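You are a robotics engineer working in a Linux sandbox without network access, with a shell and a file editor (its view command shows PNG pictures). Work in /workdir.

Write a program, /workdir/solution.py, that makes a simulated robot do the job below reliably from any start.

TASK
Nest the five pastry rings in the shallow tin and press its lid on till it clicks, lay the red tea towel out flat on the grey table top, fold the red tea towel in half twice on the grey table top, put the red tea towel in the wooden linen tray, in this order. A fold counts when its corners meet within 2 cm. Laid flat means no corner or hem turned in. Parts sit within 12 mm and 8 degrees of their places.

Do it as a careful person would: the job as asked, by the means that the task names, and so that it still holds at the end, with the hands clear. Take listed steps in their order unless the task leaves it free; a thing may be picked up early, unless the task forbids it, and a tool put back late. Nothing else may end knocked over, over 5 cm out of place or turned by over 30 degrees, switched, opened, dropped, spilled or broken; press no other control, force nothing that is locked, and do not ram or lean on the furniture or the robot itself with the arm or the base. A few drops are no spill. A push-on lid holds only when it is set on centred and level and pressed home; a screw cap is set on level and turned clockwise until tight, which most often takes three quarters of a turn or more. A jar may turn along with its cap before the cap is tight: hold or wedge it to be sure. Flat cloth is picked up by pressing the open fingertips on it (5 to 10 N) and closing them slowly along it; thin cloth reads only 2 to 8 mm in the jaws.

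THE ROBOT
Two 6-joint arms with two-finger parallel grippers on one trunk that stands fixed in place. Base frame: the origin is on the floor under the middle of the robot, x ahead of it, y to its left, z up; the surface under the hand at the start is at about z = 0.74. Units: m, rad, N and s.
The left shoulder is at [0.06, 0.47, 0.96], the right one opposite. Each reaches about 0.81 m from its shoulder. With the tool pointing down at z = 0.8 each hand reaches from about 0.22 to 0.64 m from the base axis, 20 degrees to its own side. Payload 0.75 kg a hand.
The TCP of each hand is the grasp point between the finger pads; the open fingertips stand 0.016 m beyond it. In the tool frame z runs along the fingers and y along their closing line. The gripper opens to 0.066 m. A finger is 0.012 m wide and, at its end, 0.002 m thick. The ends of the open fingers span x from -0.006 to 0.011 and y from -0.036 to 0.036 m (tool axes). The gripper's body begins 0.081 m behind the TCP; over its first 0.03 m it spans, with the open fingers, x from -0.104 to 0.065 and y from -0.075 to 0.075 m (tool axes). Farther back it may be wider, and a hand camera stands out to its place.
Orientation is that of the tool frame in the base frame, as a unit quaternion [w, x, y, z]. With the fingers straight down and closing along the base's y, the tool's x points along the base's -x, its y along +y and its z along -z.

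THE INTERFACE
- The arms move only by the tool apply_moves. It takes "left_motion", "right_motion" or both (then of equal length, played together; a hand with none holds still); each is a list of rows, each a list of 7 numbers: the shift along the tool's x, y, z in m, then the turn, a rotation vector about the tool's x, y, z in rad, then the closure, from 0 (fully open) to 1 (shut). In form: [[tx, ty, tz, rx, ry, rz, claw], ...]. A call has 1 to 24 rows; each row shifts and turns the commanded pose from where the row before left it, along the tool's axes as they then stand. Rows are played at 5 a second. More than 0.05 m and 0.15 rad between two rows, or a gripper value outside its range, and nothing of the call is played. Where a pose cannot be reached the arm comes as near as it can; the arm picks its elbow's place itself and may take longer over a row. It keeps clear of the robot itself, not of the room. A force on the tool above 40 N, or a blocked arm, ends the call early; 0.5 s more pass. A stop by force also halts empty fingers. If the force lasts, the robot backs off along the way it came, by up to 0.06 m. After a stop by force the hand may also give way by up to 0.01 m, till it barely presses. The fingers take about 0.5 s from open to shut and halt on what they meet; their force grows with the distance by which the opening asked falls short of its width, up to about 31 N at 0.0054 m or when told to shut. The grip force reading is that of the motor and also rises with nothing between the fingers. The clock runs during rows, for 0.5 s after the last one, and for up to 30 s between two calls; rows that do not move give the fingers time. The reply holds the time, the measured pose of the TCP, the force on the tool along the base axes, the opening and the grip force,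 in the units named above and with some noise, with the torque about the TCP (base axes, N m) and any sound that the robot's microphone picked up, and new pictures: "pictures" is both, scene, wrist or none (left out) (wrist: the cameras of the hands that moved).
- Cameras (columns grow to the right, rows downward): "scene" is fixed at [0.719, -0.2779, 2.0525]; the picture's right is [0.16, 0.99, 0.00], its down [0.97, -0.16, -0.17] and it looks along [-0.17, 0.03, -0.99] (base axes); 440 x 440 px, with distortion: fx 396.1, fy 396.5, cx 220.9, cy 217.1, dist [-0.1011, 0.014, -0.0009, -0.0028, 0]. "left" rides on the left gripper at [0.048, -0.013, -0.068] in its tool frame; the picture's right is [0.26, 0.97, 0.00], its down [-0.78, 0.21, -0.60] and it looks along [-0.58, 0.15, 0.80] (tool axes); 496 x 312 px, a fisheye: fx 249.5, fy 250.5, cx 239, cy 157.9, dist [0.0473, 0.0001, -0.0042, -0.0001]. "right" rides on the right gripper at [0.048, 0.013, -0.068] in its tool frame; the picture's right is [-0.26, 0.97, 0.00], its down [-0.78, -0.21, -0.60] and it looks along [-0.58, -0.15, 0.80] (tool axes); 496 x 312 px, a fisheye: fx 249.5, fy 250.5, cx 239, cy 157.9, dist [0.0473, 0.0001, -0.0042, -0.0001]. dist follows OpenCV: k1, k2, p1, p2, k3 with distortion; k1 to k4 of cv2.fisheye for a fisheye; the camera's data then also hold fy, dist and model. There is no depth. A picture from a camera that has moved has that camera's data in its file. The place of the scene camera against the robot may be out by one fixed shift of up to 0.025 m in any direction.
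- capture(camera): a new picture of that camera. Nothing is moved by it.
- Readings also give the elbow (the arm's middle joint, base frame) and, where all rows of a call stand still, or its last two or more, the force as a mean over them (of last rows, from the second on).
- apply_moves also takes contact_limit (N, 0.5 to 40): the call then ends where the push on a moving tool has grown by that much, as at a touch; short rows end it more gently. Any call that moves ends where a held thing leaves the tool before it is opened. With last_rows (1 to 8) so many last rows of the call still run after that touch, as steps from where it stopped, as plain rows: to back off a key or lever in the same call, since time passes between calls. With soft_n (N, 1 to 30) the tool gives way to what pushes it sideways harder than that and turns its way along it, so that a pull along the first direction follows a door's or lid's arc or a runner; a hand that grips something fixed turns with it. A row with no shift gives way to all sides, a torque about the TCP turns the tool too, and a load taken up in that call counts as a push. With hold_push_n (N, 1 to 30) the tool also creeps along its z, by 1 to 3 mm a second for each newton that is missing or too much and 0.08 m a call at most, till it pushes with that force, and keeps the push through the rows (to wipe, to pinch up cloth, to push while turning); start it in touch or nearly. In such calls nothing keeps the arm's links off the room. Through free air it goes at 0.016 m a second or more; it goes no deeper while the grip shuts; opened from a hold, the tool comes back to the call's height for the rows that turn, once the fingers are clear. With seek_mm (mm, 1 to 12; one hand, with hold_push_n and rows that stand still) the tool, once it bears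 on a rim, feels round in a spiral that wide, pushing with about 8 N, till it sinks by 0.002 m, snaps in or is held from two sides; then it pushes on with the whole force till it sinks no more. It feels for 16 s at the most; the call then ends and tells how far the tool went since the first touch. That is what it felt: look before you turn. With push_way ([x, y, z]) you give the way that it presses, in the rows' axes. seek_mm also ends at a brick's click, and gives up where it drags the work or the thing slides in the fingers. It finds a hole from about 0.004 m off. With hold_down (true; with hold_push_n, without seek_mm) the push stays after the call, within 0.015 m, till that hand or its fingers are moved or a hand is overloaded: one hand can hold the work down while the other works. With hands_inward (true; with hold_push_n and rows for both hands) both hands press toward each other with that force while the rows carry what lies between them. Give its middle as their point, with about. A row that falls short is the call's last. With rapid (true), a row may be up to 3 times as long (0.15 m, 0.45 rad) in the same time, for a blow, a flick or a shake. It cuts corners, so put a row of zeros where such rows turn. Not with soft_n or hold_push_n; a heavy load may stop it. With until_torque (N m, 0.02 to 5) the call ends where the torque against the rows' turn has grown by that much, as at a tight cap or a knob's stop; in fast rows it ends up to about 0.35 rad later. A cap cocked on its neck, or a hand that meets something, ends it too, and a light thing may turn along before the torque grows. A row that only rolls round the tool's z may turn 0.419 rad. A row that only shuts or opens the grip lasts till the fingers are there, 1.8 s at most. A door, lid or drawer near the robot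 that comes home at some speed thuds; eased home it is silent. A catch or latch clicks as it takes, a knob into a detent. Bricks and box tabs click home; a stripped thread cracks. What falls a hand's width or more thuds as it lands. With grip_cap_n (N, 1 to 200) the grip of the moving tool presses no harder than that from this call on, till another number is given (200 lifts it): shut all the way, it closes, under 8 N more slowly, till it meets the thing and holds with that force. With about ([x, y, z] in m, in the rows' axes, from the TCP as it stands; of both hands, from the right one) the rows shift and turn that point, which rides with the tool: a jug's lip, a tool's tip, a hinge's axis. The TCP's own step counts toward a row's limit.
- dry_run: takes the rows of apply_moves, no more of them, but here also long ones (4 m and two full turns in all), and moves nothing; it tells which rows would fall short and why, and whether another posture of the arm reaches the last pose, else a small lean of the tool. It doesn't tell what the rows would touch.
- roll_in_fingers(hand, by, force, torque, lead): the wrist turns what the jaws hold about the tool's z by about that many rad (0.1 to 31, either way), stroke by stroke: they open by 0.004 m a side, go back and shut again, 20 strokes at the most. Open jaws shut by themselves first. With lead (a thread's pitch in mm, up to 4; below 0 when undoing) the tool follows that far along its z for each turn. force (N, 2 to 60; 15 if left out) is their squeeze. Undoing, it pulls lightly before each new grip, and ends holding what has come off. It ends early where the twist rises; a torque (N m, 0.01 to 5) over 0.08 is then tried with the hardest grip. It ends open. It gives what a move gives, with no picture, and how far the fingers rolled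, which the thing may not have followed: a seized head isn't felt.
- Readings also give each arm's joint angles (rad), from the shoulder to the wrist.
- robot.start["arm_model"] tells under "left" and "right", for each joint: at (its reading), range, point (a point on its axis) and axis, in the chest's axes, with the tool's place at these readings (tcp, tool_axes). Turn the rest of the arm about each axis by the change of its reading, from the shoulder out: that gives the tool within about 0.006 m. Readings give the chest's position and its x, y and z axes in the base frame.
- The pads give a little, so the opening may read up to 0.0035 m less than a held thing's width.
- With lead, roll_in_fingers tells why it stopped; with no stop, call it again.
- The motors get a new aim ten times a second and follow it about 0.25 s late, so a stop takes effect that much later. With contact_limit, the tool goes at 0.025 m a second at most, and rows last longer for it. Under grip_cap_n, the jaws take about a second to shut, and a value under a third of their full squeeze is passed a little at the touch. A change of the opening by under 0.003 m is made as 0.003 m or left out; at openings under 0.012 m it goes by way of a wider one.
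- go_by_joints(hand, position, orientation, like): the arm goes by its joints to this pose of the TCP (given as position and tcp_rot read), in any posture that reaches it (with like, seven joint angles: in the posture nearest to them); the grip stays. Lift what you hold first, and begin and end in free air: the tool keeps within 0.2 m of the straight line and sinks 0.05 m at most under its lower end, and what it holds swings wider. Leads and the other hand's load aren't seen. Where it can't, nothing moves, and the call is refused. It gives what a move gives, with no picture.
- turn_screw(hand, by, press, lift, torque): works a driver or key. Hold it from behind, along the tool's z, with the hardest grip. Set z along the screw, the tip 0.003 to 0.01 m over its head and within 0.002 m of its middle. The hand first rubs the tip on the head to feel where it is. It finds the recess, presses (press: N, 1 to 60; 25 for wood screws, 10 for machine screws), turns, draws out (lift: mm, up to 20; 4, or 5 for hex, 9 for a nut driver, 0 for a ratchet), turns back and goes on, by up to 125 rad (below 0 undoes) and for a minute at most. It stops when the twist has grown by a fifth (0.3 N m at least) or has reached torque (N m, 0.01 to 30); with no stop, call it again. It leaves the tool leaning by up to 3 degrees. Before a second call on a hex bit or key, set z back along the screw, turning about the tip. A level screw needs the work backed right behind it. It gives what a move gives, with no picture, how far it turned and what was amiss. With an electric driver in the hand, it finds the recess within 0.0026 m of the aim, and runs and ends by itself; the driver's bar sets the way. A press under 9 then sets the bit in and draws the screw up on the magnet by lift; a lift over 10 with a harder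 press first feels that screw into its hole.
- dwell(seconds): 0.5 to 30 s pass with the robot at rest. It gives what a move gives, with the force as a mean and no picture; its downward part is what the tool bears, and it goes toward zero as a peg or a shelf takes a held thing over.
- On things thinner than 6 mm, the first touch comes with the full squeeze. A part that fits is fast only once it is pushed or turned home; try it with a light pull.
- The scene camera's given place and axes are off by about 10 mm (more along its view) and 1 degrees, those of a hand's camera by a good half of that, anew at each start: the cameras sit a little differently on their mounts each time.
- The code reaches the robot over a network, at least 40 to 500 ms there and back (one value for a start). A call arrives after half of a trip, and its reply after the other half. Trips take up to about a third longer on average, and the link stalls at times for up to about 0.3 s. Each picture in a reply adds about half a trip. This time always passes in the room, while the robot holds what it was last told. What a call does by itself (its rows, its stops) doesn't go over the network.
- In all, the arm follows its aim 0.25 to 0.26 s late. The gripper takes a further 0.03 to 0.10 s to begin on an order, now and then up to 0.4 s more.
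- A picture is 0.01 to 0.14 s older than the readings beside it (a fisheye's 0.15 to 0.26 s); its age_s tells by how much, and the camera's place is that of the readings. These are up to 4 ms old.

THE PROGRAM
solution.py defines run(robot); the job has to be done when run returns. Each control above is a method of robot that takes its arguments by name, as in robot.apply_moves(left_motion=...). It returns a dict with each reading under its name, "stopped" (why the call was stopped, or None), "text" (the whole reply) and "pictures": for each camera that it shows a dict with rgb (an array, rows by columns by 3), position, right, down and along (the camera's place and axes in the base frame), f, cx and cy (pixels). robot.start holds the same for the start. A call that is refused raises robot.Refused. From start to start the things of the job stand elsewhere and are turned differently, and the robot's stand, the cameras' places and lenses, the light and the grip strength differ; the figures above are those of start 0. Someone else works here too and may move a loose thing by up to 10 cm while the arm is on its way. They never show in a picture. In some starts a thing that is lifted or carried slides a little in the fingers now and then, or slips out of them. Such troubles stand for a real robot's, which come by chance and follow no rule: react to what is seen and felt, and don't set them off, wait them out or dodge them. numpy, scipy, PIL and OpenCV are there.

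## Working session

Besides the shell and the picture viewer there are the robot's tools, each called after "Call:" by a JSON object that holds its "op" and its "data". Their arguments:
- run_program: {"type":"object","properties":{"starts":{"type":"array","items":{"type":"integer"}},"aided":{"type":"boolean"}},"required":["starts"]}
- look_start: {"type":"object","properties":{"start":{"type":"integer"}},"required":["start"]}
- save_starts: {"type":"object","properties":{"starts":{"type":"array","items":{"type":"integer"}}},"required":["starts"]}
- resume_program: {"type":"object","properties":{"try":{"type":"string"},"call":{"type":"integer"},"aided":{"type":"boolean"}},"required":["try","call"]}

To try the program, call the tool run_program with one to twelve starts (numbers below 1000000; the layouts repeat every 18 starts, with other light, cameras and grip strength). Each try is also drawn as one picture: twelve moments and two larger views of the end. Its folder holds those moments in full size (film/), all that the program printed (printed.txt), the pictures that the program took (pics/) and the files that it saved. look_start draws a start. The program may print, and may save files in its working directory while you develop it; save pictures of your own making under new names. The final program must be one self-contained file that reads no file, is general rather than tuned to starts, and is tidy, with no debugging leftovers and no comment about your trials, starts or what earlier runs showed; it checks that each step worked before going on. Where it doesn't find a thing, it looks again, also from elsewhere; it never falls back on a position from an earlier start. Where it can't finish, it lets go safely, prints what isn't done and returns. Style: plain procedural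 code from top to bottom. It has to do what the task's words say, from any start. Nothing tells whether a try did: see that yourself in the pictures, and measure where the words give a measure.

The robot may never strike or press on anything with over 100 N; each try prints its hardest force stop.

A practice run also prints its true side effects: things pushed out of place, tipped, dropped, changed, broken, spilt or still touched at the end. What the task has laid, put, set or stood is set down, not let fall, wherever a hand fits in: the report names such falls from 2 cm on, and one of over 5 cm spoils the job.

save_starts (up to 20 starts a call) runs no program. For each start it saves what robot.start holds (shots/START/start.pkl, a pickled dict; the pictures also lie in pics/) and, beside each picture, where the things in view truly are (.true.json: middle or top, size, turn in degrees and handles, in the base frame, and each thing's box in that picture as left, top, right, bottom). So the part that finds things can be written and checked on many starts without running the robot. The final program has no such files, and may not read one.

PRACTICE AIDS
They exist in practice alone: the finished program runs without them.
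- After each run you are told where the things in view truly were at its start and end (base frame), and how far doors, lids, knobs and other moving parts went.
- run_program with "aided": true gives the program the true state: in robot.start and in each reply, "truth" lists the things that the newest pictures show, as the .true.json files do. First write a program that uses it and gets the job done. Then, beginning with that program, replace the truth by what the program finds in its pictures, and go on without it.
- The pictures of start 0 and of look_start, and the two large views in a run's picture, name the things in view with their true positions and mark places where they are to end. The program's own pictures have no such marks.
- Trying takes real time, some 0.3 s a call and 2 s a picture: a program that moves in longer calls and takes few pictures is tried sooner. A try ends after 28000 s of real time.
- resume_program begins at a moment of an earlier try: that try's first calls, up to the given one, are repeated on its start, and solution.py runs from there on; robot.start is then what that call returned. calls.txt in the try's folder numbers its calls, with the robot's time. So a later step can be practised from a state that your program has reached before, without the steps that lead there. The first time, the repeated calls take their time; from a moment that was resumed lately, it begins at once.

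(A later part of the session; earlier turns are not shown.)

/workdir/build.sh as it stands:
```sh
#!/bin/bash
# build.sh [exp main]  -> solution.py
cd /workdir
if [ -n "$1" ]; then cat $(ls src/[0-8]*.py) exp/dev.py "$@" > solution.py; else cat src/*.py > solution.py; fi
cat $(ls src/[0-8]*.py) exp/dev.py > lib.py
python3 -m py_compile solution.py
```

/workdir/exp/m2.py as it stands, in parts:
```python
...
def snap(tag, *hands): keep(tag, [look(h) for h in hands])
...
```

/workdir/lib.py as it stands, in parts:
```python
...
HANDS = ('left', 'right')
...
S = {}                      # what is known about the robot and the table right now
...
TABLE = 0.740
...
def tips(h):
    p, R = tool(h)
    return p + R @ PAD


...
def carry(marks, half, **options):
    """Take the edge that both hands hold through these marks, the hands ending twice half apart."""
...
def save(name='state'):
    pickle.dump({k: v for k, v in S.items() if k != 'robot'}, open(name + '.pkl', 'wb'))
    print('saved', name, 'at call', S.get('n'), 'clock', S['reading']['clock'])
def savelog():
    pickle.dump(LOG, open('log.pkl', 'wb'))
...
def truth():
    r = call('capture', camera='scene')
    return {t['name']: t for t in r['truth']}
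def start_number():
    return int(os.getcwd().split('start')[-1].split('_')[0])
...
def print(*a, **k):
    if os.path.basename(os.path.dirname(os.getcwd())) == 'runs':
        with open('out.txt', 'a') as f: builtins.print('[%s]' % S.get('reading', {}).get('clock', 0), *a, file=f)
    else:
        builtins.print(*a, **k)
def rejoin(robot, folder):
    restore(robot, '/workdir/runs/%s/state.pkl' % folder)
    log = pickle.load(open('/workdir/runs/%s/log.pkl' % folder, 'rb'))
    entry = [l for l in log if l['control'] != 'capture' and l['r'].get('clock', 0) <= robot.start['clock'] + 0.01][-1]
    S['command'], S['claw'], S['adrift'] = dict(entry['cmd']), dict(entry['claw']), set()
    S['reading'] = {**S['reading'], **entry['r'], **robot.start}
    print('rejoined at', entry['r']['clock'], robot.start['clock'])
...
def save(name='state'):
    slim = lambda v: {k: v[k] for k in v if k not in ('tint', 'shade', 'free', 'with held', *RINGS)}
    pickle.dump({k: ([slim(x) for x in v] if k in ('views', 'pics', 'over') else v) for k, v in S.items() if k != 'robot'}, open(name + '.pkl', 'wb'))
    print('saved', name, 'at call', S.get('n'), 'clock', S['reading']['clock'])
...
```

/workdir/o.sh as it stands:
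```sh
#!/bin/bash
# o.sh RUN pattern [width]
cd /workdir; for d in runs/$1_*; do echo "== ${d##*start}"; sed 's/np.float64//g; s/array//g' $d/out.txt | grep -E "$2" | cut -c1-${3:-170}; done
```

```bash
cd /workdir && cat src/70_cloth.py
```

```text
# ---------------------------------------------------------------- seeing the towel

TOWEL = np.array([0.51, 0.35])
CLOTH_TOP = TABLE + 0.003


def cloth_pixels(view, points, step):
    """For points of a level plane: whether this picture shows them, and whether it shows the towel there."""
    uv = project(view, points)
    t, light = sample(view['tint'], uv), np.exp(sample(view['shade'], uv)[..., 1]) - 25
    redness = cv2.GaussianBlur(t[..., 0] + 0.6 * t[..., 1], (0, 0), 0.0008 / step)
    seen = sample(view['free'], uv) > 0.99
    red = cv2.morphologyEx(((redness > 0.33) & seen & (t[..., 1] > -0.45)).astype(np.uint8), cv2.MORPH_OPEN, disc(1))
    near = seen & (cv2.dilate(red, disc(int(0.022 / step))) > 0)
    grey = near & (np.abs(redness) < 0.04)
    table = np.percentile(light[grey], 60) if grey.any() else 0
    pale = near & (redness > 0.05) & (t[..., 1] > -0.17) & (light > 1.06 * table)
    cloth = cv2.morphologyEx(((red > 0) | pale).astype(np.uint8), cv2.MORPH_CLOSE, disc(int(0.004 / step)))
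    cloth = cv2.morphologyEx(ndimage.binary_fill_holes(cloth).astype(np.uint8), cv2.MORPH_OPEN, disc(int(0.002 / step)))
    dark = cv2.dilate(((light < 0.45 * table) & (cloth == 0)).astype(np.uint8), disc(2))
    return seen & (dark == 0), cloth


def chart(views, low, high, z=CLOTH_TOP, step=0.001):
    """A map of a level plane: 1 on the towel, 0 off it and 0.5 where no picture tells."""
    points = plane(low, high, z, step)
    total, weights = 0.5e-9, 1e-9
    for view in views:
        seen, cloth = cloth_pixels(view, points, step)
        ray = view['place'] - points
        weight = seen * (ray[..., 2] / norm(ray) ** 3) ** 2
        total, weights = total + weight * cloth, weights + weight
    return dict(points=points, step=step, cloth=(total / weights).astype(np.float32))


def on_chart(plan, points):
    return sample(plan['cloth'], ((points[..., :2] - plan['points'][0, 0, :2]) / plan['step'])[..., ::-1], 0.5)


def find_corner(plan, guess, inward, radius=0.04):
    """The towel's corner near this place that opens about this way: its tip, its middle heading and a score."""
    plan = dict(plan, cloth=cv2.GaussianBlur(plan['cloth'], (0, 0), 0.0015 / plan['step']))
    along = np.arange(0.004, 0.05, 0.003)[:, None]

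    def score(tip, first, last):
        total = 0
        for way, side in ((first, 90), (last, -90)):
            hem = tip[..., None, :] + along * level(way)
            for offset in (0.003, 0.012, -0.003, -0.012):
                total = total + np.sign(offset) * on_chart(plan, hem + offset * level(way + side)).mean(-1) / 4
        return total

    tips = plane(guess - radius, guess + radius, plan['points'][0, 0, 2], 0.003).reshape(-1, 3)
    ways = inward + np.arange(-48, 49, 8)
    scores = np.array([score(tips, way - 45, way + 45) for way in ways])
    i, j = np.unravel_index(scores.argmax(), scores.shape)
    start = np.r_[1000 * tips[j, :2], ways[i] - 45, ways[i] + 45]
    fit = minimize(lambda x: 2e-4 * (x[3] - x[2] - 90) ** 2 - score(at_height(x / 1000, 0), x[2], x[3]), start,
                   method='Nelder-Mead', options=dict(initial_simplex=np.r_[[start], start + 3 * np.eye(4)], xatol=0.1))
    corner = at_height(fit.x / 1000, tips[0, 2]), fit.x[2:].mean(), -fit.fun
    keep_chart(plan, [corner])
    return corner


def towel_outline(plan):
    """The points of the largest patch of towel on a map."""
    labels, count = ndimage.label(plan['cloth'] > 0.6)
    sizes = np.bincount(labels.ravel())[1:]
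    if not count or sizes.max() * plan['step'] ** 2 < 0.01:
        raise Trouble('the towel was not found')
    return plan['points'][labels == 1 + sizes.argmax()]


def outermost(points, way):
    return points[np.argmax(points @ level(way))]


def find_back(views):
    """How far ahead the table top is clear: up to the first shadow and edge that run across it."""
    points = plane((0.66, -0.32), (0.86, 0.04), TABLE, 0.002)
    shade = mosaic(views, points, lambda view: view['shade'][..., 2])
    edges = np.median(np.abs(shade[4:] - shade[:-4]) * (shade[4:] * shade[:-4] > 0), axis=1)
    return points[2 + np.argmax(np.r_[edges[:-1] > 0.045, True]), 0, 0] + 0.018


# ---------------------------------------------------------------- handling cloth

PAD = np.array([PAD_X, 0.0, TIP])       # the middle between the fingertips, in the tool's axes
REST = {'left': (np.array([0.30, 0.24, 0.97]), hand_axes(-40)), 'right': (np.array([0.30, -0.40, 0.97]), hand_axes(20))}


def tips(h):
    p, R = tool(h)
    return p + R @ PAD


def posed(point, R):
    """The tool pose with the fingertips at this point."""
    return point - R @ PAD, R


def leaning(point, yaw, toward, degrees):
    """The tool pose with the fingertips at this point, swung toward a heading."""
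    return posed(point, rot(np.radians(degrees) * np.cross(level(toward), UP)) @ hand_axes(yaw))


def reaching(h, point, yaw):
    """The tool pose with the fingertips at this point and this heading, leaning no more than the reach needs."""
    outward, best = level(heading(point - shoulder(h))), (-np.inf, None)
    near = norm((point - shoulder(h))[:2]) < 0.6 and point[0] < 0.3
    for tilt in np.radians(np.arange(0, 112, 2)):
        z = np.sin(tilt) * (level(180) if near and point[2] < 0.9 else outward) - np.cos(tilt) * UP
        y = unit(np.cross(level(yaw), z))
        R = np.array([np.cross(y, z), y, z]).T
        best = max(best, (slack(h, point - R @ PAD, R), (point - R @ PAD, R)), key=lambda choice: choice[0])
        if best[0] > 0.1:
            break
    return best[1]


def rest_hand(h):
    fly(h, REST[h], 0.9, claw=0)


def overhead_pose(h, point, distance, yaw):
    """A pose from which the hand's camera sees a point as nearly from straight above as the arm allows."""
    choices = []
    for turn in (0, -20, 20, -40, 40):
        for tilt in range(-25, 41, 5):
            R = hand_axes(yaw + turn, tilt)
            choices.append((abs(turn) / 40 + (tilt + 25) / 20, (viewing(h, point, R, distance), R), []))
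    return handiest(h, choices)


def look_from(poses):
    reply = fly_both(poses, 0.83, claw=0, rest=2, pictures='wrist')
    return {h: look(h, reply) for h in poses}


def corner_in(view, guess, inward, z=CLOTH_TOP):
    S['charted'] = view
    return find_corner(chart([view], guess - 0.11, guess + 0.11, z), guess, inward)


def see_corners(guesses):
    """Each hand looks closely at a corner, given as (place, heading inward, heading of the hand)."""
    views = look_from({h: overhead_pose(h, place + 0.02 * level(inward), 0.19, yaw)
                       for h, (place, inward, yaw) in guesses.items()})
    S.setdefault('pics', []).extend(views.values())
    return {h: corner_in(views[h], place, inward, place[2]) for h, (place, inward, _) in guesses.items()}


def bear_down(poses, force):
    """Lower the aims below these poses until each tool bears so many newtons more than in free air.
    The soft joints would let the fingertips slide away from the shoulder, so the aims also come in."""
    aims, lowering = {h: p.copy() for h, (p, R) in poses.items()}, list(poses)
    for _ in range(10):
        travel({h: [(aims[h], poses[h][1])] for h in lowering}, speed=0.07)
        for h in list(lowering):
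            missing = min(force + 3.5 - S['reading'][h + '_contact_force'][2], 8)
            outward = at_height(aims[h] - shoulder(h), 0)
            if missing < 1.5 or h in S['adrift']:
                lowering.remove(h)
            else:
                astray = at_height(tips(h) - poses[h][0] - poses[h][1] @ PAD, 0)
                aims[h] = aims[h] - 0.6 * astray - missing * (0.0006 * unit(outward) + (0.0002 + 0.003 * outward @ outward) * UP)
        if not lowering:
            break
    return aims


def slide(strokes, force=5):
    """Press the shut fingertips on the cloth and draw it along the table, each hand from a start to an end."""
    ways = {h: [reaching(h, start + t * (end - start), 0) for t in (0.0, 0.5, 1.0)] for h, (start, end) in strokes.items()}
    fly_both({h: (way[0][0] + 0.03 * UP, way[0][1]) for h, way in ways.items()}, 0.81, claw=1)
    aims = bear_down({h: way[0] for h, way in ways.items()}, force)
    travel({h: [(p + aims[h] - way[0][0], R) for p, R in way[1:]] for h, way in ways.items()}, speed=0.08)
    travel({h: [(tool(h)[0] + 0.04 * UP, tool(h)[1])] for h in ways})


def work_jaws(hands, widths):
    """Take the fingers through these openings, one a row. The hands stir a little so that no row waits."""
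    stirs = [0.001 * (k % 2) * UP for k in range(len(widths))][::-1]
    play({h: [(S['command'][h][0] + stir, S['command'][h][1]) for stir in stirs] for h in hands},
         {h: [claw_for(w) for w in widths] for h in hands})


def squeeze(hands):
    """Fingers that halt early on cloth are opened a little and shut again until they hold it firmly."""
    for _ in range(3):
        weak = [h for h in hands if S['reading'][h + '_grip_force'] < 14]
        if not weak:
            break
        work_jaws(weak, [max(0.0035, *(gap(h) + 0.0005 for h in weak))] * 2)
        work_jaws(weak, [0.0] * 2)


def has_cloth(h):
    return 0.0008 < gap(h) < 0.012


def pinching_pose(h, point, inward, side):
    """The fingertips round this point, closing along a heading; the hand leans along the ridge if it has to."""
    choices = []
    for tilt in range(-40, 46, 5):
        p, R = posed(point, hand_axes(inward + side, tilt))
        choices.append((abs(tilt) / 20, (p, R), [p - 0.012 * UP, p - [0.012, 0, 0]]))
    return handiest(h, choices)


def fingertips(h, inward):
    """The ends of the outer and the inner finger."""
    across = tool(h)[1][:, 1] * np.sign(tool(h)[1][:, 1] @ inward) * (gap(h) / 2 + 0.001)
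    return tips(h) - across, tips(h) + across


def rocked(pose, inward, angle):
    """A pose turned about its fingertips; a positive angle lowers the outer finger."""
    R = rot(angle * np.cross(inward, UP)) @ pose[1]
    return pose[0] + (pose[1] - R) @ PAD, R


def set_fingers(poses, inward, width, force):
    """Press the open fingertips down so that both bear. Returns by how much the inner one stands higher."""
    def rock(angles):
        play({h: [rocked(S['command'][h], inward[h], angle)] for h, angle in angles.items()})
        return {h: np.array(fingertips(h, inward[h]))[:, 2] for h in poses}

    fly_both({h: (p + 0.045 * UP, R) for h, (p, R) in poses.items()}, 0.81, claw=claw_for(width))
    settle_both({h: (p + 0.025 * UP, R) for h, (p, R) in poses.items()})
    bear_down(poses, force)
    on_outer = rock({h: 0.06 for h in poses})
    heights = rock({h: -0.12 for h in poses})
    steps = {h: heights[h][1] - on_outer[h][0] for h in poses}
    for _ in range(4):
        misses = {h: (steps[h] + 0.0002 + heights[h][0] - heights[h][1]) / (width + 0.002) for h in poses}
        if max(np.abs(list(misses.values()))) < 0.005:
            break
        heights = rock(misses)
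    print('steps', {h: round(1000 * v, 1) for h, v in steps.items()}, 'off', [((tips(h) - p - R @ PAD) * 1000).round(1) for h, (p, R) in poses.items()])
    return steps


def pinch(poses, inward, width=0.044):
    """Press the open fingertips on the cloth, shut them along it and lift a little."""
    set_fingers(poses, inward, width, 8)
    work_jaws(poses, [*np.linspace(width, 0.012, 9)[1:], 0.0, 0.0, 0.0])
    squeeze(poses)
    travel({h: [(at_height(p, tool(h)[0][2] + 0.02), R)] for h, (p, R) in poses.items()}, speed=0.08)
    print('pinched', [(h, gap(h), S['reading'][h + '_grip_force']) for h in poses])


def scrape(poses, inward, width):
    """Pinch up all layers at an edge: the inner finger pins them, the outer one pushes their hems along the table."""
    steps = set_fingers(poses, inward, width, 7)
    pins = {h: fingertips(h, inward[h])[1] for h in poses}
    start, lead = dict(S['command']), {h: 0.003 * inward[h] for h in poses}
    widths = np.linspace(width, 0.012, 11)
    for first in (1, 6):
        paths = {}
        for h in poses:
            step = np.clip(steps[h], 0.0, 0.005)
            paths[h] = [rocked((start[h][0] + lead[h] + inward[h] * (width - w) / 2, start[h][1]), inward[h],
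                               step / (max(w, 0.016) + 0.002) - step / (width + 0.002)) for w in widths[first:first + 5]]
            paths[h].append((paths[h][-1][0] - 0.001 * UP, paths[h][-1][1]))
        if play(paths, {h: [claw_for(w) for w in widths[first - 1:first + 5]] for h in poses})['stopped']:
            break
        for h in poses:
            lead[h] = lead[h] + 0.7 * ((pins[h] - fingertips(h, inward[h])[1]) @ inward[h]) * inward[h]
    work_jaws(poses, [0.0, 0.0])
    squeeze(poses)
    S['adrift'].clear()
    print('pin moved', {h: round(float((tips(h) - pins[h]) @ inward[h] * 1000), 1) for h in poses})
    travel({h: [posed(tips(h) + 0.025 * UP, R)] for h, (p, R) in poses.items()}, speed=0.08)
    print('scraped', [(h, gap(h), S['reading'][h + '_grip_force']) for h in poses])


def scrape_corners(found, sides):
    """Pinch up these corners across their diagonals. Returns where the fingers hold them, from their tips."""
    width = 0.054
    scrape({h: pinching_pose(h, at_height(tip, CLOTH_TOP) + (width / 2 - 0.004) * level(way), way, sides[h])
            for h, (tip, way, _) in found.items()}, {h: level(way) for h, (_, way, _) in found.items()}, width)
    return {h: at_height(tips(h) - tip, 0) for h, (tip, _, _) in found.items()}


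def turn_on_table(middle, goal, turn, radius):
    """Two fingertips press the folded towel and turn it (degrees) while its middle slides to a goal."""
    ways = {h: [] for h in HANDS}
    for t in np.linspace(0, 1, 13):
        share = min(1.0, 1.2 * t)
        place = middle + t ** 2 * (goal - middle) + np.sin(np.pi * share) * np.array([0.01, -0.02, 0])
        across = 105 + (share - 0.5) * turn
        for h in HANDS:
            point = at_height(place, CLOTH_TOP) + SIDE[h] * (radius + min(0.002, 0.01 * t)) * level(across)
            ways[h].append(reaching(h, point, across - 100 + 20 * SIDE[h]))
    fly_both({h: (way[0][0] + 0.04 * UP, way[0][1]) for h, way in ways.items()}, 0.81, claw=1)
    aims = bear_down({h: way[0] for h, way in ways.items()}, 5)
    travel({h: [(p + aims[h] - way[0][0], R) for p, R in way[1:]] for h, way in ways.items()}, speed=0.08)
    travel({h: [(tool(h)[0] + 0.04 * UP, tool(h)[1])] for h in HANDS})


def holding_poses(marks, half):
    """Poses of both hands that hold an edge, for marks (x, y, z and the heading across the edge) of its middle."""
    poses = {h: [reaching(h, np.array(middle) + half * level(ahead + 90 * SIDE[h]), ahead + S['facing'][h])
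                 for *middle, ahead in marks] for h in HANDS}
    return poses


def carry(marks, half, **options):
    """Take the edge that both hands hold through these marks, the hands ending twice half apart."""
    across = tips('left') - tips('right')
    marks = np.array([[*(tips('left') + tips('right')) / 2, heading(across) - 90], *marks])
    dense = np.concatenate([np.linspace(a, b, int(max(norm(b[:3] - a[:3]) / 0.04, abs(b[3] - a[3]) / 15)) + 2)[1:]
                            for a, b in zip(marks, marks[1:])])
    reply = travel(holding_poses(dense, half), **{'speed': 0.2, **options})
    if not all(has_cloth(h) for h in HANDS):
        raise Trouble('the towel slipped out of the fingers')
    return reply


def sweep(marks, half):
    """Take the held edge through these marks quickly, one a row."""
    paths = {}
    for h, poses in holding_poses(marks, half).items():
        q = [read_joints(h)] + [joints_for(h, *pose) for pose in poses]
        paths[h] = [forward(h, b + friction_lead(h, b, (b - a) / 0.01)) for a, b in zip(q, q[1:])]
    play(paths, rapid=True)


def release(hands=HANDS):
    jaws({h: 0.05 for h in hands}, rows=3)
    travel({h: [(tool(h)[0] + 0.08 * UP, tool(h)[1])] for h in hands}, speed=0.12)
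```

```bash
cd /workdir && cat src/80_towel.py exp/dev.py
```

```text
# ---------------------------------------------------------------- spreading, folding and putting away the towel

HALF_GRIP = 0.148           # half the distance of the hands that hold a short edge by its corners
TAIL = np.array([0.025, 0.027])     # how far within its place a pinched corner is let go, along and across


def table_views(places, distance=0.33):
    return [look_from({'right': overhead_pose('right', at_height(place, TABLE), distance, yaw)})['right']
            for *place, yaw in places]


def find_tray():
    for shift in (0.0, 0.06):
        views = table_views([(0.42, -0.58, 0), (0.52 - shift, -0.42 - shift, 10), (0.33 + shift, -0.36 - shift, 10)])
        tray = find_slab(TRAY, views, (0.1, -0.9), (0.8, -0.05))
        if tray:
            print('tray', tray[:2])
            return tray
    raise Trouble('the linen tray was not found')


def draw_tray(tray, distance):
    """Draw the tray so far to the left (or, below 0, to the right) with the fingertips inside its leading wall."""
    middle, yaw, _ = tray
    way = level(yaw + 90) * np.sign(level(yaw + 90)[1] * distance)
    start = at_height(middle + (TRAY[1] / 2 - 0.025) * way, TABLE + 0.017)
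    end = start + 0.017 * way + [0, distance, 0]
    first, last = (reaching('right', point, 0) for point in (start, end))
    fly('right', first, 0.84, claw=1)
    travel({'right': [reaching('right', start + 0.017 * way, 0), last]}, speed=0.06)
    travel({'right': [(last[0] - 0.008 * way, last[1]), (last[0] - 0.008 * way + 0.07 * UP, last[1])]}, speed=0.1)


def clear_lane():
    """Choose where the towel is to lie, beside the board, and draw the tray out of the way."""
    left = min(*slab_corners(S['board'])[:, 1], S['things']['tin'][0][1] - 0.036, 0.11)
    S['lane'] = left - 0.018 - TOWEL[1] / 2
    S['tray home'] = tray = find_tray()
    for _ in range(3):
        overlap = slab_corners(tray)[:, 1].max() - (S['lane'] - TOWEL[1] / 2 - 0.02)
        print('lane', S['lane'], 'overlap', overlap)
        if overlap < 0:
            return
        draw_tray(tray, -overlap - 0.012)
        tray = find_tray()
    raise Trouble('the tray would not move aside')


def survey_lane():
    y = S['lane']
    views = table_views([(0.32, y + 0.08, 10), (0.62, y + 0.1, 30), (0.64, y - 0.1, 10), (0.36, y - 0.08, 0)], 0.3)
    S['charted'] = views
    return views, chart(views, (0.16, y - 0.3), (0.84, y + 0.26), step=0.002)


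def pinch_corners(corners):
    """Pinch up the two near corners of the towel, each across its diagonal."""
    S['facing'] = {'left': 45, 'right': -45}
    for _ in range(6):
        found = see_corners({h: (corners[h], -45 * SIDE[h], 0) for h in HANDS if not has_cloth(h)})
        print('corners', {h: (tip[:2], round(way), round(score, 2)) for h, (tip, way, score) in found.items()})
        corners.update({h: tip for h, (tip, _, _) in found.items()})
        too_near = {h: tip + 0.05 * level(way) for h, (tip, way, _) in found.items() if tip[0] < 0.218}
        if too_near:
            slide({h: (start, start + [0.24 - corners[h][0], 0, 0]) for h, start in too_near.items()})
            continue
        pinch({h: pinching_pose(h, tip + 0.029 * level(way), way, 90 * SIDE[h]) for h, (tip, way, _) in found.items()},
              {h: level(way) for h, (_, way, _) in found.items()})
        if all(has_cloth(h) for h in HANDS):
            return
    raise Trouble('a corner of the towel could not be pinched up')


def draw_out_corners(corners):
    """Draw the two near corners of the crumpled towel apart so that they lie flat."""
    for h in ('right', 'left'):
        tip, inward, _ = see_corners({h: (corners[h], -45 * SIDE[h], 0)})[h]
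        corners[h] = np.array([0.226, S['lane'] + 0.155 * SIDE[h], CLOTH_TOP])
        slide({h: (tip + 0.022 * level(inward), corners[h] + 0.022 * level(inward))})
        if h == 'right':
            move(h, *overhead_pose(h, corners[h], 0.19, 0))


def swing_out(near):
    """Swing the hanging towel away from the robot, and draw it back until it lies flat with its near edge here."""
    y, far = S['lane'], near + 0.40
    while slack('left', *reaching('left', np.array([far, y + HALF_GRIP, TABLE + 0.51]), 45)) < 0.03:
        far -= 0.005
    carry([(0.32, y, TABLE + 0.15, 0), (far - 0.27, y, TABLE + 0.51, 0)], HALF_GRIP, rest=8)
    stroke = [(0.18, 0.51), (0.09, 0.51), (0.005, 0.51), (0.0, 0.51), (0.005, 0.48), (0.025, 0.41), (0.065, 0.34), (0.115, 0.28)]
    sweep([(far - back, y, TABLE + z, 0) for back, z in stroke], HALF_GRIP)
    towel_truth('swung far %.3f' % far)
    carry([(near + 0.13, y, TABLE + 0.13, 0), (near + 0.045, y, TABLE + 0.05, 0), (near + 0.03, y, TABLE + 0.03, 0),
           (near + 0.04, y, TABLE + 0.02, 0)], HALF_GRIP, speed=0.12)
    release()


def smooth_near_corners(near):
    """Stroke the near corners outward to take out what the pinch has left."""
    found = see_corners({h: (np.array([near, S['lane'] + 0.165 * SIDE[h], CLOTH_TOP]), -45 * SIDE[h], 0) for h in HANDS})
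    spare = np.clip(TOWEL[1] - norm(found['left'][0] - found['right'][0]), 0, 0.04)
    towel_truth('spare %.3f' % spare)
    if spare > 0.008:
        starts = {h: tip + 0.025 * level(way) for h, (tip, way, _) in found.items()}
        slide({h: (start, start + [0, (spare / 2 + 0.006) * SIDE[h], 0]) for h, start in starts.items()}, force=4)


def measure_flat(plan):
    """The four corners of the towel, from the near left one round, and whether it lies flat between them."""
    outline = towel_outline(plan)
    found = [find_corner(plan, outermost(outline, way + 180), way, 0.03) for way in (-45, 45, 135, -135)]
    corners = np.array([tip for tip, _, _ in found])
    sides = norm(corners - np.roll(corners, -1, axis=0))
    filled = [on_chart(plan, tip + np.array([[0.007], [0.012]]) * level(way)).min() for tip, way, _ in found]
    area = len(outline) * plan['step'] ** 2 / TOWEL.prod()
    print('flat?', corners[:, :2].round(3).tolist(), 'sides', sides.round(3), 'filled', np.round(filled, 2), 'area %.2f' % area, 'scores', np.round([f[2] for f in found], 2))
    return corners, bool(np.all(sides > TOWEL[[1, 0, 1, 0]] - 0.025) and min(filled) > 0.4 and area > 0.94)


def spread_towel():
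    """Lay the towel out flat. Returns its corners."""
    views, plan = survey_lane()
    near = np.clip(find_back(views) - TOWEL[0] - 0.035, 0.225, 0.25)
    for _ in range(3):
        outline = towel_outline(plan)
        corners = {h: outermost(outline, 135 * SIDE[h]) for h in HANDS}
        if norm(corners['left'] - corners['right']) < 0.28:
            draw_out_corners(corners)
        pinch_corners(corners)
        swing_out(near)
        smooth_near_corners(near)
        rest_hand('left')
        _, plan = survey_lane()
        towel_truth('flat near %.3f' % near)
        corners, flat = measure_flat(plan)
        if flat:
            return corners
    raise Trouble('the towel would not lie flat')


def lay_on_corners(targets):
    """Set the pinched corners down on these corners, and let go."""
    goals = {h: reaching(h, at_height(tip, TABLE + 0.027) + [TAIL[0], -TAIL[1] * SIDE[h], 0], S['facing'][h])
             for h, tip in targets.items()}
    travel({h: [(p + [0.008, 0, 0.025], R), (p, R)] for h, (p, R) in goals.items()}, speed=0.08, rest=1)
    pairs('over')
    release()


def first_fold(corners):
    """Hang the towel by its near corners, lay its lower half out away from the robot and bring the upper half back."""
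    pinch_corners({'left': corners[0], 'right': corners[1]})
    x, y = 0.26, S['lane']
    carry([(0.36, y, TABLE + 0.2, 0), (0.36, y, TABLE + 0.5, 0), (x + 0.01, y, TABLE + 0.5, 0), (x, y, TABLE + 0.49, 0)],
          HALF_GRIP, rest=10)
    pairs('hang')
    stroke = [(0.02, 0.486), (0.05, 0.47), (0.08, 0.445), (0.12, 0.408), (0.16, 0.366), (0.2, 0.325), (0.24, 0.285),
              (0.27, 0.255), (0.285, 0.245), (0.29, 0.24)]
    sweep([(x + ahead, y, TABLE + z, 0) for ahead, z in stroke], HALF_GRIP)
    reply = carry([(x + 0.22, y, TABLE + 0.21, 0), (x + 0.15, y, TABLE + 0.15, 0), (x + 0.09, y, TABLE + 0.1, 0)],
                  HALF_GRIP, speed=0.15, rest=2, pictures='wrist')
    below = {h: corner_in(look(h, reply), np.array([x + 0.02, y + 0.175 * SIDE[h], CLOTH_TOP]), -45 * SIDE[h]) for h in HANDS}
    pairs('near'); print('below', below)
    lay_on_corners({h: tip for h, (tip, _, _) in below.items()})
    return {h: tip for h, (tip, _, _) in below.items()}


def second_fold(below):
    """Hang the doubled towel by its left edge, turn it to face the robot and fold it in the same way."""
    width = 0.052
    found = see_corners({'left': (below['left'] + [0.245, 0, 0.005], -135, -45), 'right': (below['left'], -45, 45)})
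    print('corners 2', found)
    clear = {'left': 0.008, 'right': 0.005}
    S['facing'] = {'left': 45, 'right': 135}
    scrape({h: pinching_pose(h, at_height(tip, CLOTH_TOP) + (width / 2 - clear[h]) * level(way), way, 90) for h, (tip, way, _) in found.items()},
           {h: level(way) for h, (_, way, _) in found.items()}, width)
    pairs('scraped')
    half = norm((tips('left') - tips('right'))[:2]) / 2 + 0.003
    middle, x, y = (tips('left') + tips('right')) / 2, 0.27, S['lane']
    print('half', half)
    carry([(middle[0], middle[1] - 0.04, TABLE + 0.15, -90), (middle[0], middle[1] - 0.08, TABLE + 0.41, -85),
           (0.33, y, TABLE + 0.41, 0), (x, y, TABLE + 0.38, 0), (x, y, TABLE + 0.35, 0)], half, rest=14)
    pairs('hang')
    stroke = [(0.02, 0.34), (0.05, 0.325), (0.08, 0.30), (0.12, 0.262), (0.16, 0.22), (0.2, 0.18), (0.24, 0.14),
              (0.265, 0.118), (0.275, 0.11)]
    sweep([(x + ahead, y, TABLE + z, 0) for ahead, z in stroke], half)
    pairs('half laid')
    reply = carry([(x + 0.19, y, TABLE + 0.13, 0), (x + 0.11, y, TABLE + 0.09, 0)], half, speed=0.15, rest=2, pictures='wrist')
    views = {h: look(h, reply) for h in HANDS}; S['pics'] += views.values()
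    below = {h: corner_in(views[h], np.array([x + 0.035, y + 0.125 * SIDE[h], CLOTH_TOP]), -45 * SIDE[h], CLOTH_TOP + 0.002) for h in HANDS}
    pairs('near'); print('below', below)
    TAIL[:] = 0.03, 0.03
    lay_on_corners({h: tip for h, (tip, _, _) in below.items()})
    return {h: tip for h, (tip, _, _) in below.items()}


# ---- development harness
import pickle, time, os
np.set_printoptions(precision=4, suppress=True, linewidth=200)
LOG = []
_call = call
def call(control, **arguments):
    if S['reading']['clock'] > S.get('limit', 1e9): raise RuntimeError('time limit')
    S.setdefault('heard', '')
    reply = _call(control, **arguments)
    if reply.get('heard'): print('HEARD', reply['heard'])
    if control != 'capture':
        S['n'] = S.get('n', 0) + 1
    LOG.append(dict(control=control, n=S.get('n', 0), r={k: v for k, v in reply.items() if k != 'text'}, cmd=dict(S['command']), claw=dict(S['claw']), tag=S.get('tag', '')))
    return reply
def save(name='state'):
    pickle.dump({k: v for k, v in S.items() if k != 'robot'}, open(name + '.pkl', 'wb'))
    print('saved', name, 'at call', S.get('n'), 'clock', S['reading']['clock'])
def savelog():
    pickle.dump(LOG, open('log.pkl', 'wb'))
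def restore(robot, path):
    S.update(pickle.load(open(path, 'rb')))
    S['robot'] = robot
    S['reading'] = {**S['reading'], **robot.start}
def show(h, p=None, tag=''):
    P, R = tool(h)
    r = S['reading']
    print(tag, h, r['clock'], 'at', P, '' if p is None else 'err %s' % np.round((P - p) * 1000, 1), 'F', r[h + '_contact_force'], 'gap', gap(h), r[h + '_grip_force'])
def truth():
    r = call('capture', camera='scene')
    return {t['name']: t for t in r['truth']}
def start_number():
    return int(os.getcwd().split('start')[-1].split('_')[0])
def quick(robot):
    begin(robot)
    path = '/workdir/cal/%d.pkl' % start_number()
    if os.path.exists(path):
        S.update(pickle.load(open(path, 'rb')))
        return False
    S['views'] = survey()
    pickle.dump({k: S[k] for k in ('errors', 'mount', 'fingers', 'views')}, open(path, 'wb'))
    return True
def towel_truth(tag=''):
    t = truth().get('red tea towel')
    if t is None:
        print(tag, 'towel not in view'); return None
    c = np.array(t['own_corners'])
    print(tag, 'towel', c.round(3).tolist(), 'open', t['lies_open'], 'top', t['top_z'], 'sides', norm(c - np.roll(c, -1, 0)).round(3), {k: v for k, v in t.items() if k not in ('own_corners', 'corners', 'name', 'box', 'lies_open', 'top_z', 'centre')})
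    return c
import builtins, sys
def print(*a, **k):
    if os.path.basename(os.path.dirname(os.getcwd())) == 'runs':
        with open('out.txt', 'a') as f: builtins.print('[%s]' % S.get('reading', {}).get('clock', 0), *a, file=f)
    else:
        builtins.print(*a, **k)
def rejoin(robot, folder):
    restore(robot, '/workdir/runs/%s/state.pkl' % folder)
    log = pickle.load(open('/workdir/runs/%s/log.pkl' % folder, 'rb'))
    entry = [l for l in log if l['control'] != 'capture' and l['r'].get('clock', 0) <= robot.start['clock'] + 0.01][-1]
    S['command'], S['claw'], S['adrift'] = dict(entry['cmd']), dict(entry['claw']), set()
    S['reading'] = {**S['reading'], **entry['r'], **robot.start}
    print('rejoined at', entry['r']['clock'], robot.start['clock'])
def tname(n): return {'tin':'shallow tin','lid':'deep tin lid'}.get(n,n+' pastry ring')
def trace(what, name, pose, score, views, *more):
    T = {t['name']: t for t in S['reading'].get('truth', [])}.get(tname(name))
    print(what, name, 'score %.2f' % score, 'foot', (pose[0] * 1000).round(1), 'tilt %.1f' % degrees_between(pose[1], UP), '' if T is None else 'true %s %s' % (((middle_of(name, pose) - T['centre']) * 1000).round(), T['tilt']), *more)
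    S.setdefault('trace', []).append(dict(what=what, name=name, pose=pose, score=score, clock=S['reading']['clock'], others=others_than(name), held=S['held'], views=[{k: v[k] for k in v if k not in ('tint', 'shade', 'free', 'with held', *RINGS)} for v in views]))
def save(name='state'):
    slim = lambda v: {k: v[k] for k in v if k not in ('tint', 'shade', 'free', 'with held', *RINGS)}
    pickle.dump({k: ([slim(x) for x in v] if k in ('views', 'pics', 'over') else v) for k, v in S.items() if k != 'robot'}, open(name + '.pkl', 'wb'))
    print('saved', name, 'at call', S.get('n'), 'clock', S['reading']['clock'])
def keep_chart(plan, corners=()):
    views = S.get('charted'); views = views if isinstance(views, list) else [views]
    P = plan['points']; best = np.zeros(P.shape[:2]); im = np.zeros(P.shape[:2] + (3,), np.uint8)
    for v in views:
        uv = project(v, P); d = v['place'] - P; w = ((sample(v['free'], uv) > 0.99) + 1e-3) * d[..., 2] / norm(d) ** 3
        m = w > best; im[m] = sample(v['rgb'], uv)[m]; best = np.maximum(best, w)
    im = im[:, :, ::-1].copy(); c = (plan['cloth'] > 0.55).astype(np.uint8)
    im[(c - cv2.erode(c, disc(1))) > 0] = (0, 255, 0)
    for tip, way, sc in corners:
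        for an in (way - 45, way + 45):
            cv2.line(im, *[tuple((((q[:2] - P[0, 0, :2]) / plan['step'])[::-1]).round().astype(int).tolist()) for q in (tip, tip + 0.05 * level(an))], (255, 255, 0), 1)
    im = np.ascontiguousarray(im[::-1, ::-1])
    cv2.putText(im, '%d ' % S['reading']['clock'] + ' '.join('%.2f' % c[2] for c in corners), (3, 14), 0, 0.45, (0, 255, 255), 1)
    S.setdefault('charts', []).append(im)
def prepare(robot):
    quick(robot)
    S['grey'] = {h: table_tint([v for v in S['views'] if v['hand'] == h]) for h in HANDS}
    for v in S['views']: develop(v)
def towel_truth(tag=''):
    if 'truth' not in S['robot'].start: return None
    t = truth().get('red tea towel')
    if t is None:
        print(tag, 'towel not in view'); return None
    c = np.array(t['own_corners'])
    print(tag, 'towel', c.round(3).tolist(), 'open', t['lies_open'], 'top', t['top_z'])
    return c
def skip_rings():
    S['board'] = find_slab(BOARD, S['views'], (0.1, -0.1), (0.7, 0.5))
    import json, glob
    for f in glob.glob('/workdir/shots/%d/pics/*.true.json' % (start_number() % 18)) + glob.glob('/workdir/shots/%d/pics/*.true.json' % (start_number() % 18 + 18)):
        for t in json.load(open(f))['things']:
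            if t['name'] == 'shallow tin': S['things']['tin'] = (np.array(t['centre']), UP)
def save(name='state'):
    slim = lambda v: {k: v[k] for k in v if k not in ('tint', 'shade', 'free', 'with held', *RINGS)}
    pickle.dump({k: ([slim(x) for x in v] if k in ('views', 'pics', 'over') else v) for k, v in S.items() if k not in ('robot', 'charted')}, open(name + '.pkl', 'wb'))
    print('saved', name, 'at call', S.get('n'), 'clock', S['reading']['clock'])
def pairs(tag):
    if 'truth' not in S['robot'].start: return None
    t = truth().get('red tea towel')
    if t is None: print(tag, 'not seen'); return
    c = np.array(t['own_corners']); mm = lambda v: (v * 1000).round().astype(int).tolist()
    print(tag, 'A-D', mm(c[0] - c[3]), 'B-C', mm(c[1] - c[2]), 'C', mm(c[2]), 'D', mm(c[3]), 'top', t['top_z'], 'open', t['lies_open'], 'spread', round(1000 * max(norm(a - b) for a in c for b in c)))
    S.setdefault('pairs', []).append((tag, S['reading']['clock'], c, {h: tips(h) for h in HANDS}))
    return c
def mark(name):
    print('MARK', name, S['reading']['clock'])
```

```bash
cd /workdir && ./o.sh 102 'flat near|hang|\] near |FOLD1|MARK (scraped 1|near 1)' 170; cat pt.py; ls runs/102_start37; head -3 runs/102_start37/calls.txt
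```

```text
== 36
[145.4] flat near 0.225 towel [[0.203, -0.041, 0.741], [0.228, -0.381, 0.751], [0.705, -0.386, 0.745], [0.718, -0.034, 0.744]] open 0.98 top 0.761
[185.3] MARK scraped 1 185.3
[193.0] hang A-D [-35, 12, 486] B-C [-92, 42, 468] C [328, -391, 773] D [271, -71, 743] top 1.245 open 0.11 spread 572
[201.6] near A-D [85, 6, 111] B-C [-21, 35, 117] C [405, -382, 743] D [298, -70, 741] top 0.863 open 0.49 spread 337
[201.6] MARK near 1 201.6
[201.6] near A-D [85, 6, 111] B-C [-21, 35, 117] C [405, -382, 743] D [298, -70, 741] top 0.863 open 0.49 spread 337
[218.0] FOLD1 A-D [3, 11, -2] B-C [12, 8, 12] C [405, -382, 743] D [298, -70, 743] top 0.777 open 0.5 spread 339
== 37
[138.0] flat near 0.243 towel [[0.236, 0.052, 0.741], [0.256, -0.294, 0.748], [0.759, -0.282, 0.747], [0.75, 0.069, 0.744]] open 1.0 top 0.749
[162.5] MARK scraped 1 162.5
[169.8] hang A-D [-24, 2, 478] B-C [-46, 54, 477] C [290, -321, 763] D [266, 23, 745] top 1.244 open 0.11 spread 578
[178.3] near A-D [65, -6, 101] B-C [56, 60, 118] C [332, -320, 741] D [314, 31, 742] top 0.863 open 0.5 spread 363
[178.3] MARK near 1 178.3
[178.3] near A-D [65, -6, 101] B-C [56, 60, 118] C [332, -320, 741] D [314, 31, 742] top 0.863 open 0.5 spread 363
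[188.4] FOLD1 A-D [-9, -4, -1] B-C [-9, 19, 7] C [333, -321, 741] D [314, 31, 742] top 0.76 open 0.5 spread 353
== 38
[134.9] flat near 0.225 towel [[0.235, -0.006, 0.741], [0.258, -0.331, 0.749], [0.654, -0.384, 0.745], [0.701, -0.037, 0.741]] open 0.89 top 0.769
[210.4] flat near 0.225 towel [[0.212, -0.001, 0.741], [0.248, -0.314, 0.744], [0.636, -0.403, 0.745], [0.688, -0.055, 0.741]] open 0.89 top 0.761
[295.2] flat near 0.225 towel [[0.208, 0.014, 0.741], [0.235, -0.301, 0.743], [0.616, -0.428, 0.775], [0.702, -0.113, 0.741]] open 0.91 top 0.775
== 41
[141.3] flat near 0.247 towel [[0.24, 0.085, 0.741], [0.248, -0.262, 0.748], [0.758, -0.261, 0.743], [0.752, 0.09, 0.744]] open 1.0 top 0.748
[167.5] MARK scraped 1 167.5
[175.0] hang A-D [-10, -6, 481] B-C [-32, 46, 484] C [278, -296, 754] D [249, 51, 741] top 1.241 open 0.09 spread 581
[183.0] near A-D [86, -18, 97] B-C [81, 43, 112] C [312, -288, 741] D [296, 64, 742] top 0.855 open 0.52 spread 355
[183.0] MARK near 1 183.0
[183.0] near A-D [86, -18, 97] B-C [81, 43, 112] C [312, -288, 741] D [296, 64, 742] top 0.855 open 0.52 spread 355
[199.8] FOLD1 A-D [6, -4, 2] B-C [3, 21, 9] C [311, -288, 741] D [296, 64, 741] top 0.759 open 0.52 spread 352
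== 42
[134.3] flat near 0.250 towel [[0.249, 0.04, 0.741], [0.258, -0.297, 0.741], [0.76, -0.31, 0.741], [0.76, 0.042, 0.741]] open 0.99 top 0.753
[165.7] MARK scraped 1 165.7
[173.1] hang A-D [-37, -3, 487] B-C [-13, 63, 466] C [265, -348, 764] D [258, 3, 748] top 1.246 open 0.12 spread 587
[181.8] near A-D [73, -3, 108] B-C [57, 72, 107] C [334, -351, 741] D [294, 0, 744] top 0.864 open 0.51 spread 367
[181.8] MARK near 1 181.8
[181.8] near A-D [73, -3, 108] B-C [57, 72, 107] C [334, -351, 741] D [294, 0, 744] top 0.864 open 0.51 spread 367
[192.9] FOLD1 A-D [-7, -9, -3] B-C [-7, 12, 0] C [334, -351, 741] D [293, 0, 744] top 0.76 open 0.51 spread 353
== 44
[159.6] flat near 0.249 towel [[0.238, 0.068, 0.741], [0.252, -0.276, 0.75], [0.757, -0.27, 0.742], [0.751, 0.082, 0.741]] open 1.0 top 0.75
[189.3] MARK scraped 1 189.3
[197.5] hang A-D [-3, -10, 479] B-C [-24, 41, 485] C [267, -290, 749] D [246, 55, 741] top 1.237 open 0.12 spread 579
[207.0] near A-D [74, -26, 104] B-C [70, 38, 111] C [311, -281, 741] D [306, 72, 742] top 0.863 open 0.51 spread 353
[207.0] MARK near 1 207.0
[207.0] near A-D [74, -26, 104] B-C [70, 38, 111] C [311, -281, 741] D [306, 72, 742] top 0.863 open 0.51 spread 353
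[222.4] FOLD1 A-D [-3, 5, 0] B-C [-4, 24, 8] C [311, -281, 741] D [305, 72, 741] top 0.759 open 0.52 spread 358
== 45
[152.9] flat near 0.243 towel [[0.238, -0.004, 0.741], [0.274, -0.33, 0.741], [0.559, -0.351, 0.745], [0.59, -0.005, 0.745]] open 0.65 top 0.765
[219.9] flat near 0.243 towel [[0.243, 0.004, 0.741], [0.258, -0.319, 0.741], [0.745, -0.343, 0.741], [0.746, 0.009, 0.741]] open 1.0 top 0.753
[249.4] MARK scraped 1 249.4
[257.0] hang A-D [-4, 39, 488] B-C [-65, 86, 442] C [304, -384, 782] D [249, -51, 741] top 1.251 open 0.1 spread 585
[266.3] near A-D [90, 30, 89] B-C [10, 85, 101] C [367, -384, 741] D [292, -46, 742] top 0.869 open 0.51 spread 379
[266.3] MARK near 1 266.3
[266.3] near A-D [90, 30, 89] B-C [10, 85, 101] C [367, -384, 741] D [292, -46, 742] top 0.869 open 0.51 spread 379
[278.4] FOLD1 A-D [-1, -8, -1] B-C [0, 27, 6] C [366, -385, 741] D [291, -46, 742] top 0.768 open 0.5 spread 347
== 48
[174.0] flat near 0.239 towel [[0.23, 0.047, 0.741], [0.238, -0.294, 0.751], [0.745, -0.306, 0.746], [0.739, 0.045, 0.743]] open 1.0 top 0.751
[215.5] MARK scraped 1 215.5
[223.4] hang A-D [-30, 7, 486] B-C [-62, 55, 475] C [304, -341, 764] D [273, -1, 742] top 1.242 open 0.11 spread 583
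[232.7] near A-D [74, -2, 109] B-C [46, 66, 117] C [339, -352, 741] D [311, 1, 741] top 0.86 open 0.5 spread 370
[232.7] MARK near 1 232.7
[232.7] near A-D [74, -2, 109] B-C [46, 66, 117] C [339, -352, 741] D [311, 1, 741] top 0.86 open 0.5 spread 370
[245.1] FOLD1 A-D [-1, -13, 0] B-C [-11, 12, 8] C [338, -351, 741] D [311, 0, 741] top 0.761 open 0.5 spread 352
import sys,glob,pickle
from viz import *
# pt.py cols scale 'tag[:hand],tag..' RUN...   (turned upright, last of each tag and hand)
cols=int(sys.argv[1]); sc=float(sys.argv[2]); ims=[]
for r in sys.argv[4:]:
  for d in sorted(glob.glob('runs/%s*'%r)):
    P=pickle.load(open(d+'/state.pkl','rb'))['pics']
    for t in sys.argv[3].split(','):
        tag,_,hand=t.partition(':'); m=[p for p in P if p.get('tag')==tag and p['hand'].startswith(hand)]
        im=m[-1]['rgb'][:312,:,::-1] if m else np.zeros((312,496,3),np.uint8)
        ims.append(text(cv2.resize(np.ascontiguousarray(im[::-1,::-1]),None,fx=sc,fy=sc,interpolation=cv2.INTER_AREA if sc<1 else cv2.INTER_CUBIC),'%s %s'%(d[5:].replace('_start','/'),t)))
grid(ims,cols)
calls.txt
film
film.png
log.pkl
out.txt
pics
printed.txt
solution.py
state.pkl
1 4.3 s apply_moves
2 8.1 s apply_moves
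3 10.5 s apply_moves
```

```bash
cd /workdir && cat > cn.py <<'E'
import sys,re,glob
# cn.py RUN 'mark' -> call numbers
for d in sorted(glob.glob('runs/%s_start*'%sys.argv[1])):
    try: t=open(d+'/out.txt').read()
    except: continue
    for m in re.finditer(r'MARK %s ([\d.]+)'%sys.argv[2],t):
        c=[l.split() for l in open(d+'/calls.txt') if l.strip()]
        k=[x for x in c if len(x)>3 and x[2]=='s' and abs(float(x[1])-float(m.group(1)))<0.06]
        print(d[5:], m.group(1), [x[0] for x in k])
E
python3 cn.py 102 'scraped 1'; python3 cn.py 102 'near 1'
cat > exp/e70.py <<'E'
def run(robot):
    rejoin(robot, '102_start%d' % start_number()); S['limit'] = S['reading']['clock'] + 90; S['pics'] = []
    try:
        y = S['lane']
        carry([(0.36, y, TABLE + 0.2, 0), (0.36, y, TABLE + 0.5, 0), (0.3, y, TABLE + 0.53, 0)], 0.14, rest=10)
        for half in (0.14, 0.146, 0.152, 0.158, 0.164, 0.17):
            carry([(0.3, y, TABLE + 0.53, 0)], half, rest=10)
            t = truth()['red tea towel']; c = np.array(t['own_corners']); mm = lambda v: (v * 1000).round().astype(int).tolist()
            print('half', half, 'is', mm(tips('left') - tips('right')), 'A', mm(c[0] - tips('left')), 'B', mm(c[1] - tips('right')), 'C', mm(c[2] - tips('right')), 'D', mm(c[3] - tips('left')), 'Fy', S['reading']['left_contact_force'][1], S['reading']['right_contact_force'][1])
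            snap('h%d' % (half * 1000), *HANDS)
    except Exception:
        print(traceback.format_exc()[-600:])
    save(); savelog()
E
./build.sh exp/m2.py exp/e70.py
```

```text
102_start36 185.3 ['93']
102_start37 162.5 ['84', '85']
102_start41 167.5 ['86']
102_start42 165.7 ['79']
102_start44 189.3 ['84']
102_start45 249.4 ['121']
102_start48 215.5 ['108']
102_start36 201.6 ['100']
102_start37 178.3 ['91', '92']
102_start41 183.0 ['93']
102_start42 181.8 ['86', '87']
102_start44 207.0 ['91']
102_start45 266.3 ['128']
102_start48 232.7 ['115']
```

Call:
{"op": "resume_program", "data": {"try": "102_start37", "call": 84, "aided": true}}

```text
start 37: the program ran to its end; ended at 192 s after 26 calls; force stops 0; side effects: linen tray was pushed out of place; gingham is still touched; picture: runs/103_start37/film.png
truly, at the start (base frame, m): shallow tin middle [0.378, 0.142, 0.759], turned -90.0 degrees; purple pastry ring middle [0.481, 0.174, 0.767], turned -34.0 degrees; blue pastry ring middle [0.491, 0.275, 0.767], turned 20.0 degrees; green pastry ring middle [0.259, 0.188, 0.767], turned 95.0 degrees; yellow pastry ring middle [0.355, 0.245, 0.767], turned -156.0 degrees; red pastry ring middle [0.512, 0.09, 0.762], turned 91.0 degrees; deep tin lid middle [0.641, 0.168, 0.773], turned 68.0 degrees; red tea towel middle [0.437, -0.121, 0.757], its own corners [[0.315, -0.047, 0.77], [0.35, -0.241, 0.741], [0.578, -0.209, 0.755], [0.561, -0.054, 0.741]], 25% lying open; grey table top top [0.598, -0.123, 0.74], turned -90.0 degrees; linen tray top [0.438, -0.451, 0.746], turned -74.0 degrees; pastry board middle [0.378, 0.187, 0.746], turned -90.0 degrees; wooden linen tray middle [0.438, -0.451, 0.757], turned -74.0 degrees
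truly, at the end (base frame, m): shallow tin middle [0.378, 0.142, 0.759], turned -90.0 degrees; purple pastry ring middle [0.481, 0.174, 0.767], turned -34.0 degrees; blue pastry ring middle [0.491, 0.275, 0.767], turned 20.0 degrees; green pastry ring middle [0.259, 0.188, 0.767], turned 95.0 degrees; yellow pastry ring middle [0.355, 0.245, 0.767], turned -156.0 degrees; red pastry ring middle [0.512, 0.09, 0.762], turned 91.0 degrees; deep tin lid middle [0.641, 0.168, 0.773], turned 68.0 degrees; red tea towel middle [0.299, -0.126, 1.039], its own corners [[0.288, 0.036, 1.263], [0.281, -0.284, 1.269], [0.303, -0.284, 0.78], [0.299, 0.062, 0.802]], 7% lying open; grey table top top [0.598, -0.123, 0.74], turned -90.0 degrees; linen tray top [0.447, -0.512, 0.746], turned -77.0 degrees
```

Call:
{"op": "resume_program", "data": {"try": "102_start45", "call": 121, "aided": true}}

```text
start 45: the program ran to its end; ended at 284 s after 26 calls; force stops 0; side effects: gingham is still touched; picture: runs/104_start45/film.png
truly, at the start (base frame, m): shallow tin middle [0.371, 0.085, 0.757], turned -116.0 degrees; purple pastry ring middle [0.408, 0.191, 0.767], turned 13.0 degrees; blue pastry ring middle [0.28, 0.094, 0.767], turned -166.0 degrees; green pastry ring middle [0.308, 0.259, 0.767], turned -14.0 degrees; yellow pastry ring middle [0.332, 0.179, 0.767], turned -163.0 degrees; red pastry ring middle [0.502, 0.132, 0.767], turned 20.0 degrees; deep tin lid middle [0.632, 0.151, 0.772], turned -173.0 degrees; red tea towel middle [0.437, -0.121, 0.757], its own corners [[0.315, -0.047, 0.77], [0.35, -0.241, 0.741], [0.578, -0.209, 0.755], [0.561, -0.054, 0.741]], 25% lying open; grey table top top [0.598, -0.123, 0.74], turned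 -90.0 degrees; linen tray top [0.411, -0.522, 0.746], turned -81.0 degrees; wooden linen tray middle [0.411, -0.522, 0.757], turned -81.0 degrees; pastry board middle [0.378, 0.187, 0.746], turned -90.0 degrees
truly, at the end (base frame, m): shallow tin middle [0.371, 0.085, 0.757], turned -116.0 degrees; purple pastry ring middle [0.408, 0.191, 0.767], turned 13.0 degrees; blue pastry ring middle [0.28, 0.094, 0.767], turned -166.0 degrees; green pastry ring middle [0.308, 0.259, 0.767], turned -14.0 degrees; yellow pastry ring middle [0.332, 0.179, 0.767], turned -163.0 degrees; red pastry ring middle [0.502, 0.132, 0.767], turned 20.0 degrees; deep tin lid middle [0.632, 0.151, 0.772], turned -173.0 degrees; red tea towel middle [0.285, -0.184, 1.043], its own corners [[0.282, -0.007, 1.267], [0.29, -0.3, 1.277], [0.262, -0.371, 0.804], [0.311, -0.027, 0.782]], 6% lying open; grey table top top [0.598, -0.123, 0.74], turned -90.0 degrees; linen tray top [0.416, -0.546, 0.746], turned -82.0 degrees
```

Call:
{"op": "resume_program", "data": {"try": "102_start42", "call": 79, "aided": true}}

```text
start 42: the program ran to its end; ended at 197 s after 26 calls; force stops 0; side effects: linen tray was pushed out of place; gingham is still touched; picture: runs/105_start42/film.png
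truly, at the start (base frame, m): shallow tin middle [0.354, 0.111, 0.759], turned -103.0 degrees; purple pastry ring middle [0.514, 0.174, 0.752], turned -89.0 degrees; blue pastry ring middle [0.43, 0.274, 0.767], turned -86.0 degrees; green pastry ring middle [0.248, 0.197, 0.767], turned 59.0 degrees; yellow pastry ring middle [0.365, 0.294, 0.762], turned -95.0 degrees; red pastry ring middle [0.472, 0.095, 0.767], turned -122.0 degrees; deep tin lid middle [0.616, 0.169, 0.775], turned 26.0 degrees; red tea towel middle [0.437, -0.121, 0.757], its own corners [[0.315, -0.047, 0.77], [0.35, -0.241, 0.741], [0.578, -0.209, 0.755], [0.561, -0.054, 0.741]], 25% lying open; grey table top top [0.598, -0.123, 0.74], turned -90.0 degrees; linen tray top [0.451, -0.472, 0.746], turned -106.0 degrees; wooden linen tray middle [0.451, -0.472, 0.757], turned -106.0 degrees
truly, at the end (base frame, m): shallow tin middle [0.354, 0.111, 0.759], turned -103.0 degrees; purple pastry ring middle [0.514, 0.174, 0.752], turned -89.0 degrees; blue pastry ring middle [0.43, 0.274, 0.767], turned -86.0 degrees; green pastry ring middle [0.248, 0.197, 0.767], turned 59.0 degrees; yellow pastry ring middle [0.365, 0.294, 0.762], turned -95.0 degrees; red pastry ring middle [0.472, 0.095, 0.767], turned -122.0 degrees; deep tin lid middle [0.616, 0.169, 0.775], turned 26.0 degrees; red tea towel middle [0.296, -0.139, 1.039], its own corners [[0.258, 0.034, 1.263], [0.288, -0.293, 1.26], [0.296, -0.304, 0.782], [0.285, 0.045, 0.801]], 8% lying open; grey table top top [0.598, -0.123, 0.74], turned -90.0 degrees; linen tray top [0.444, -0.533, 0.746], turned -102.0 degrees
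```

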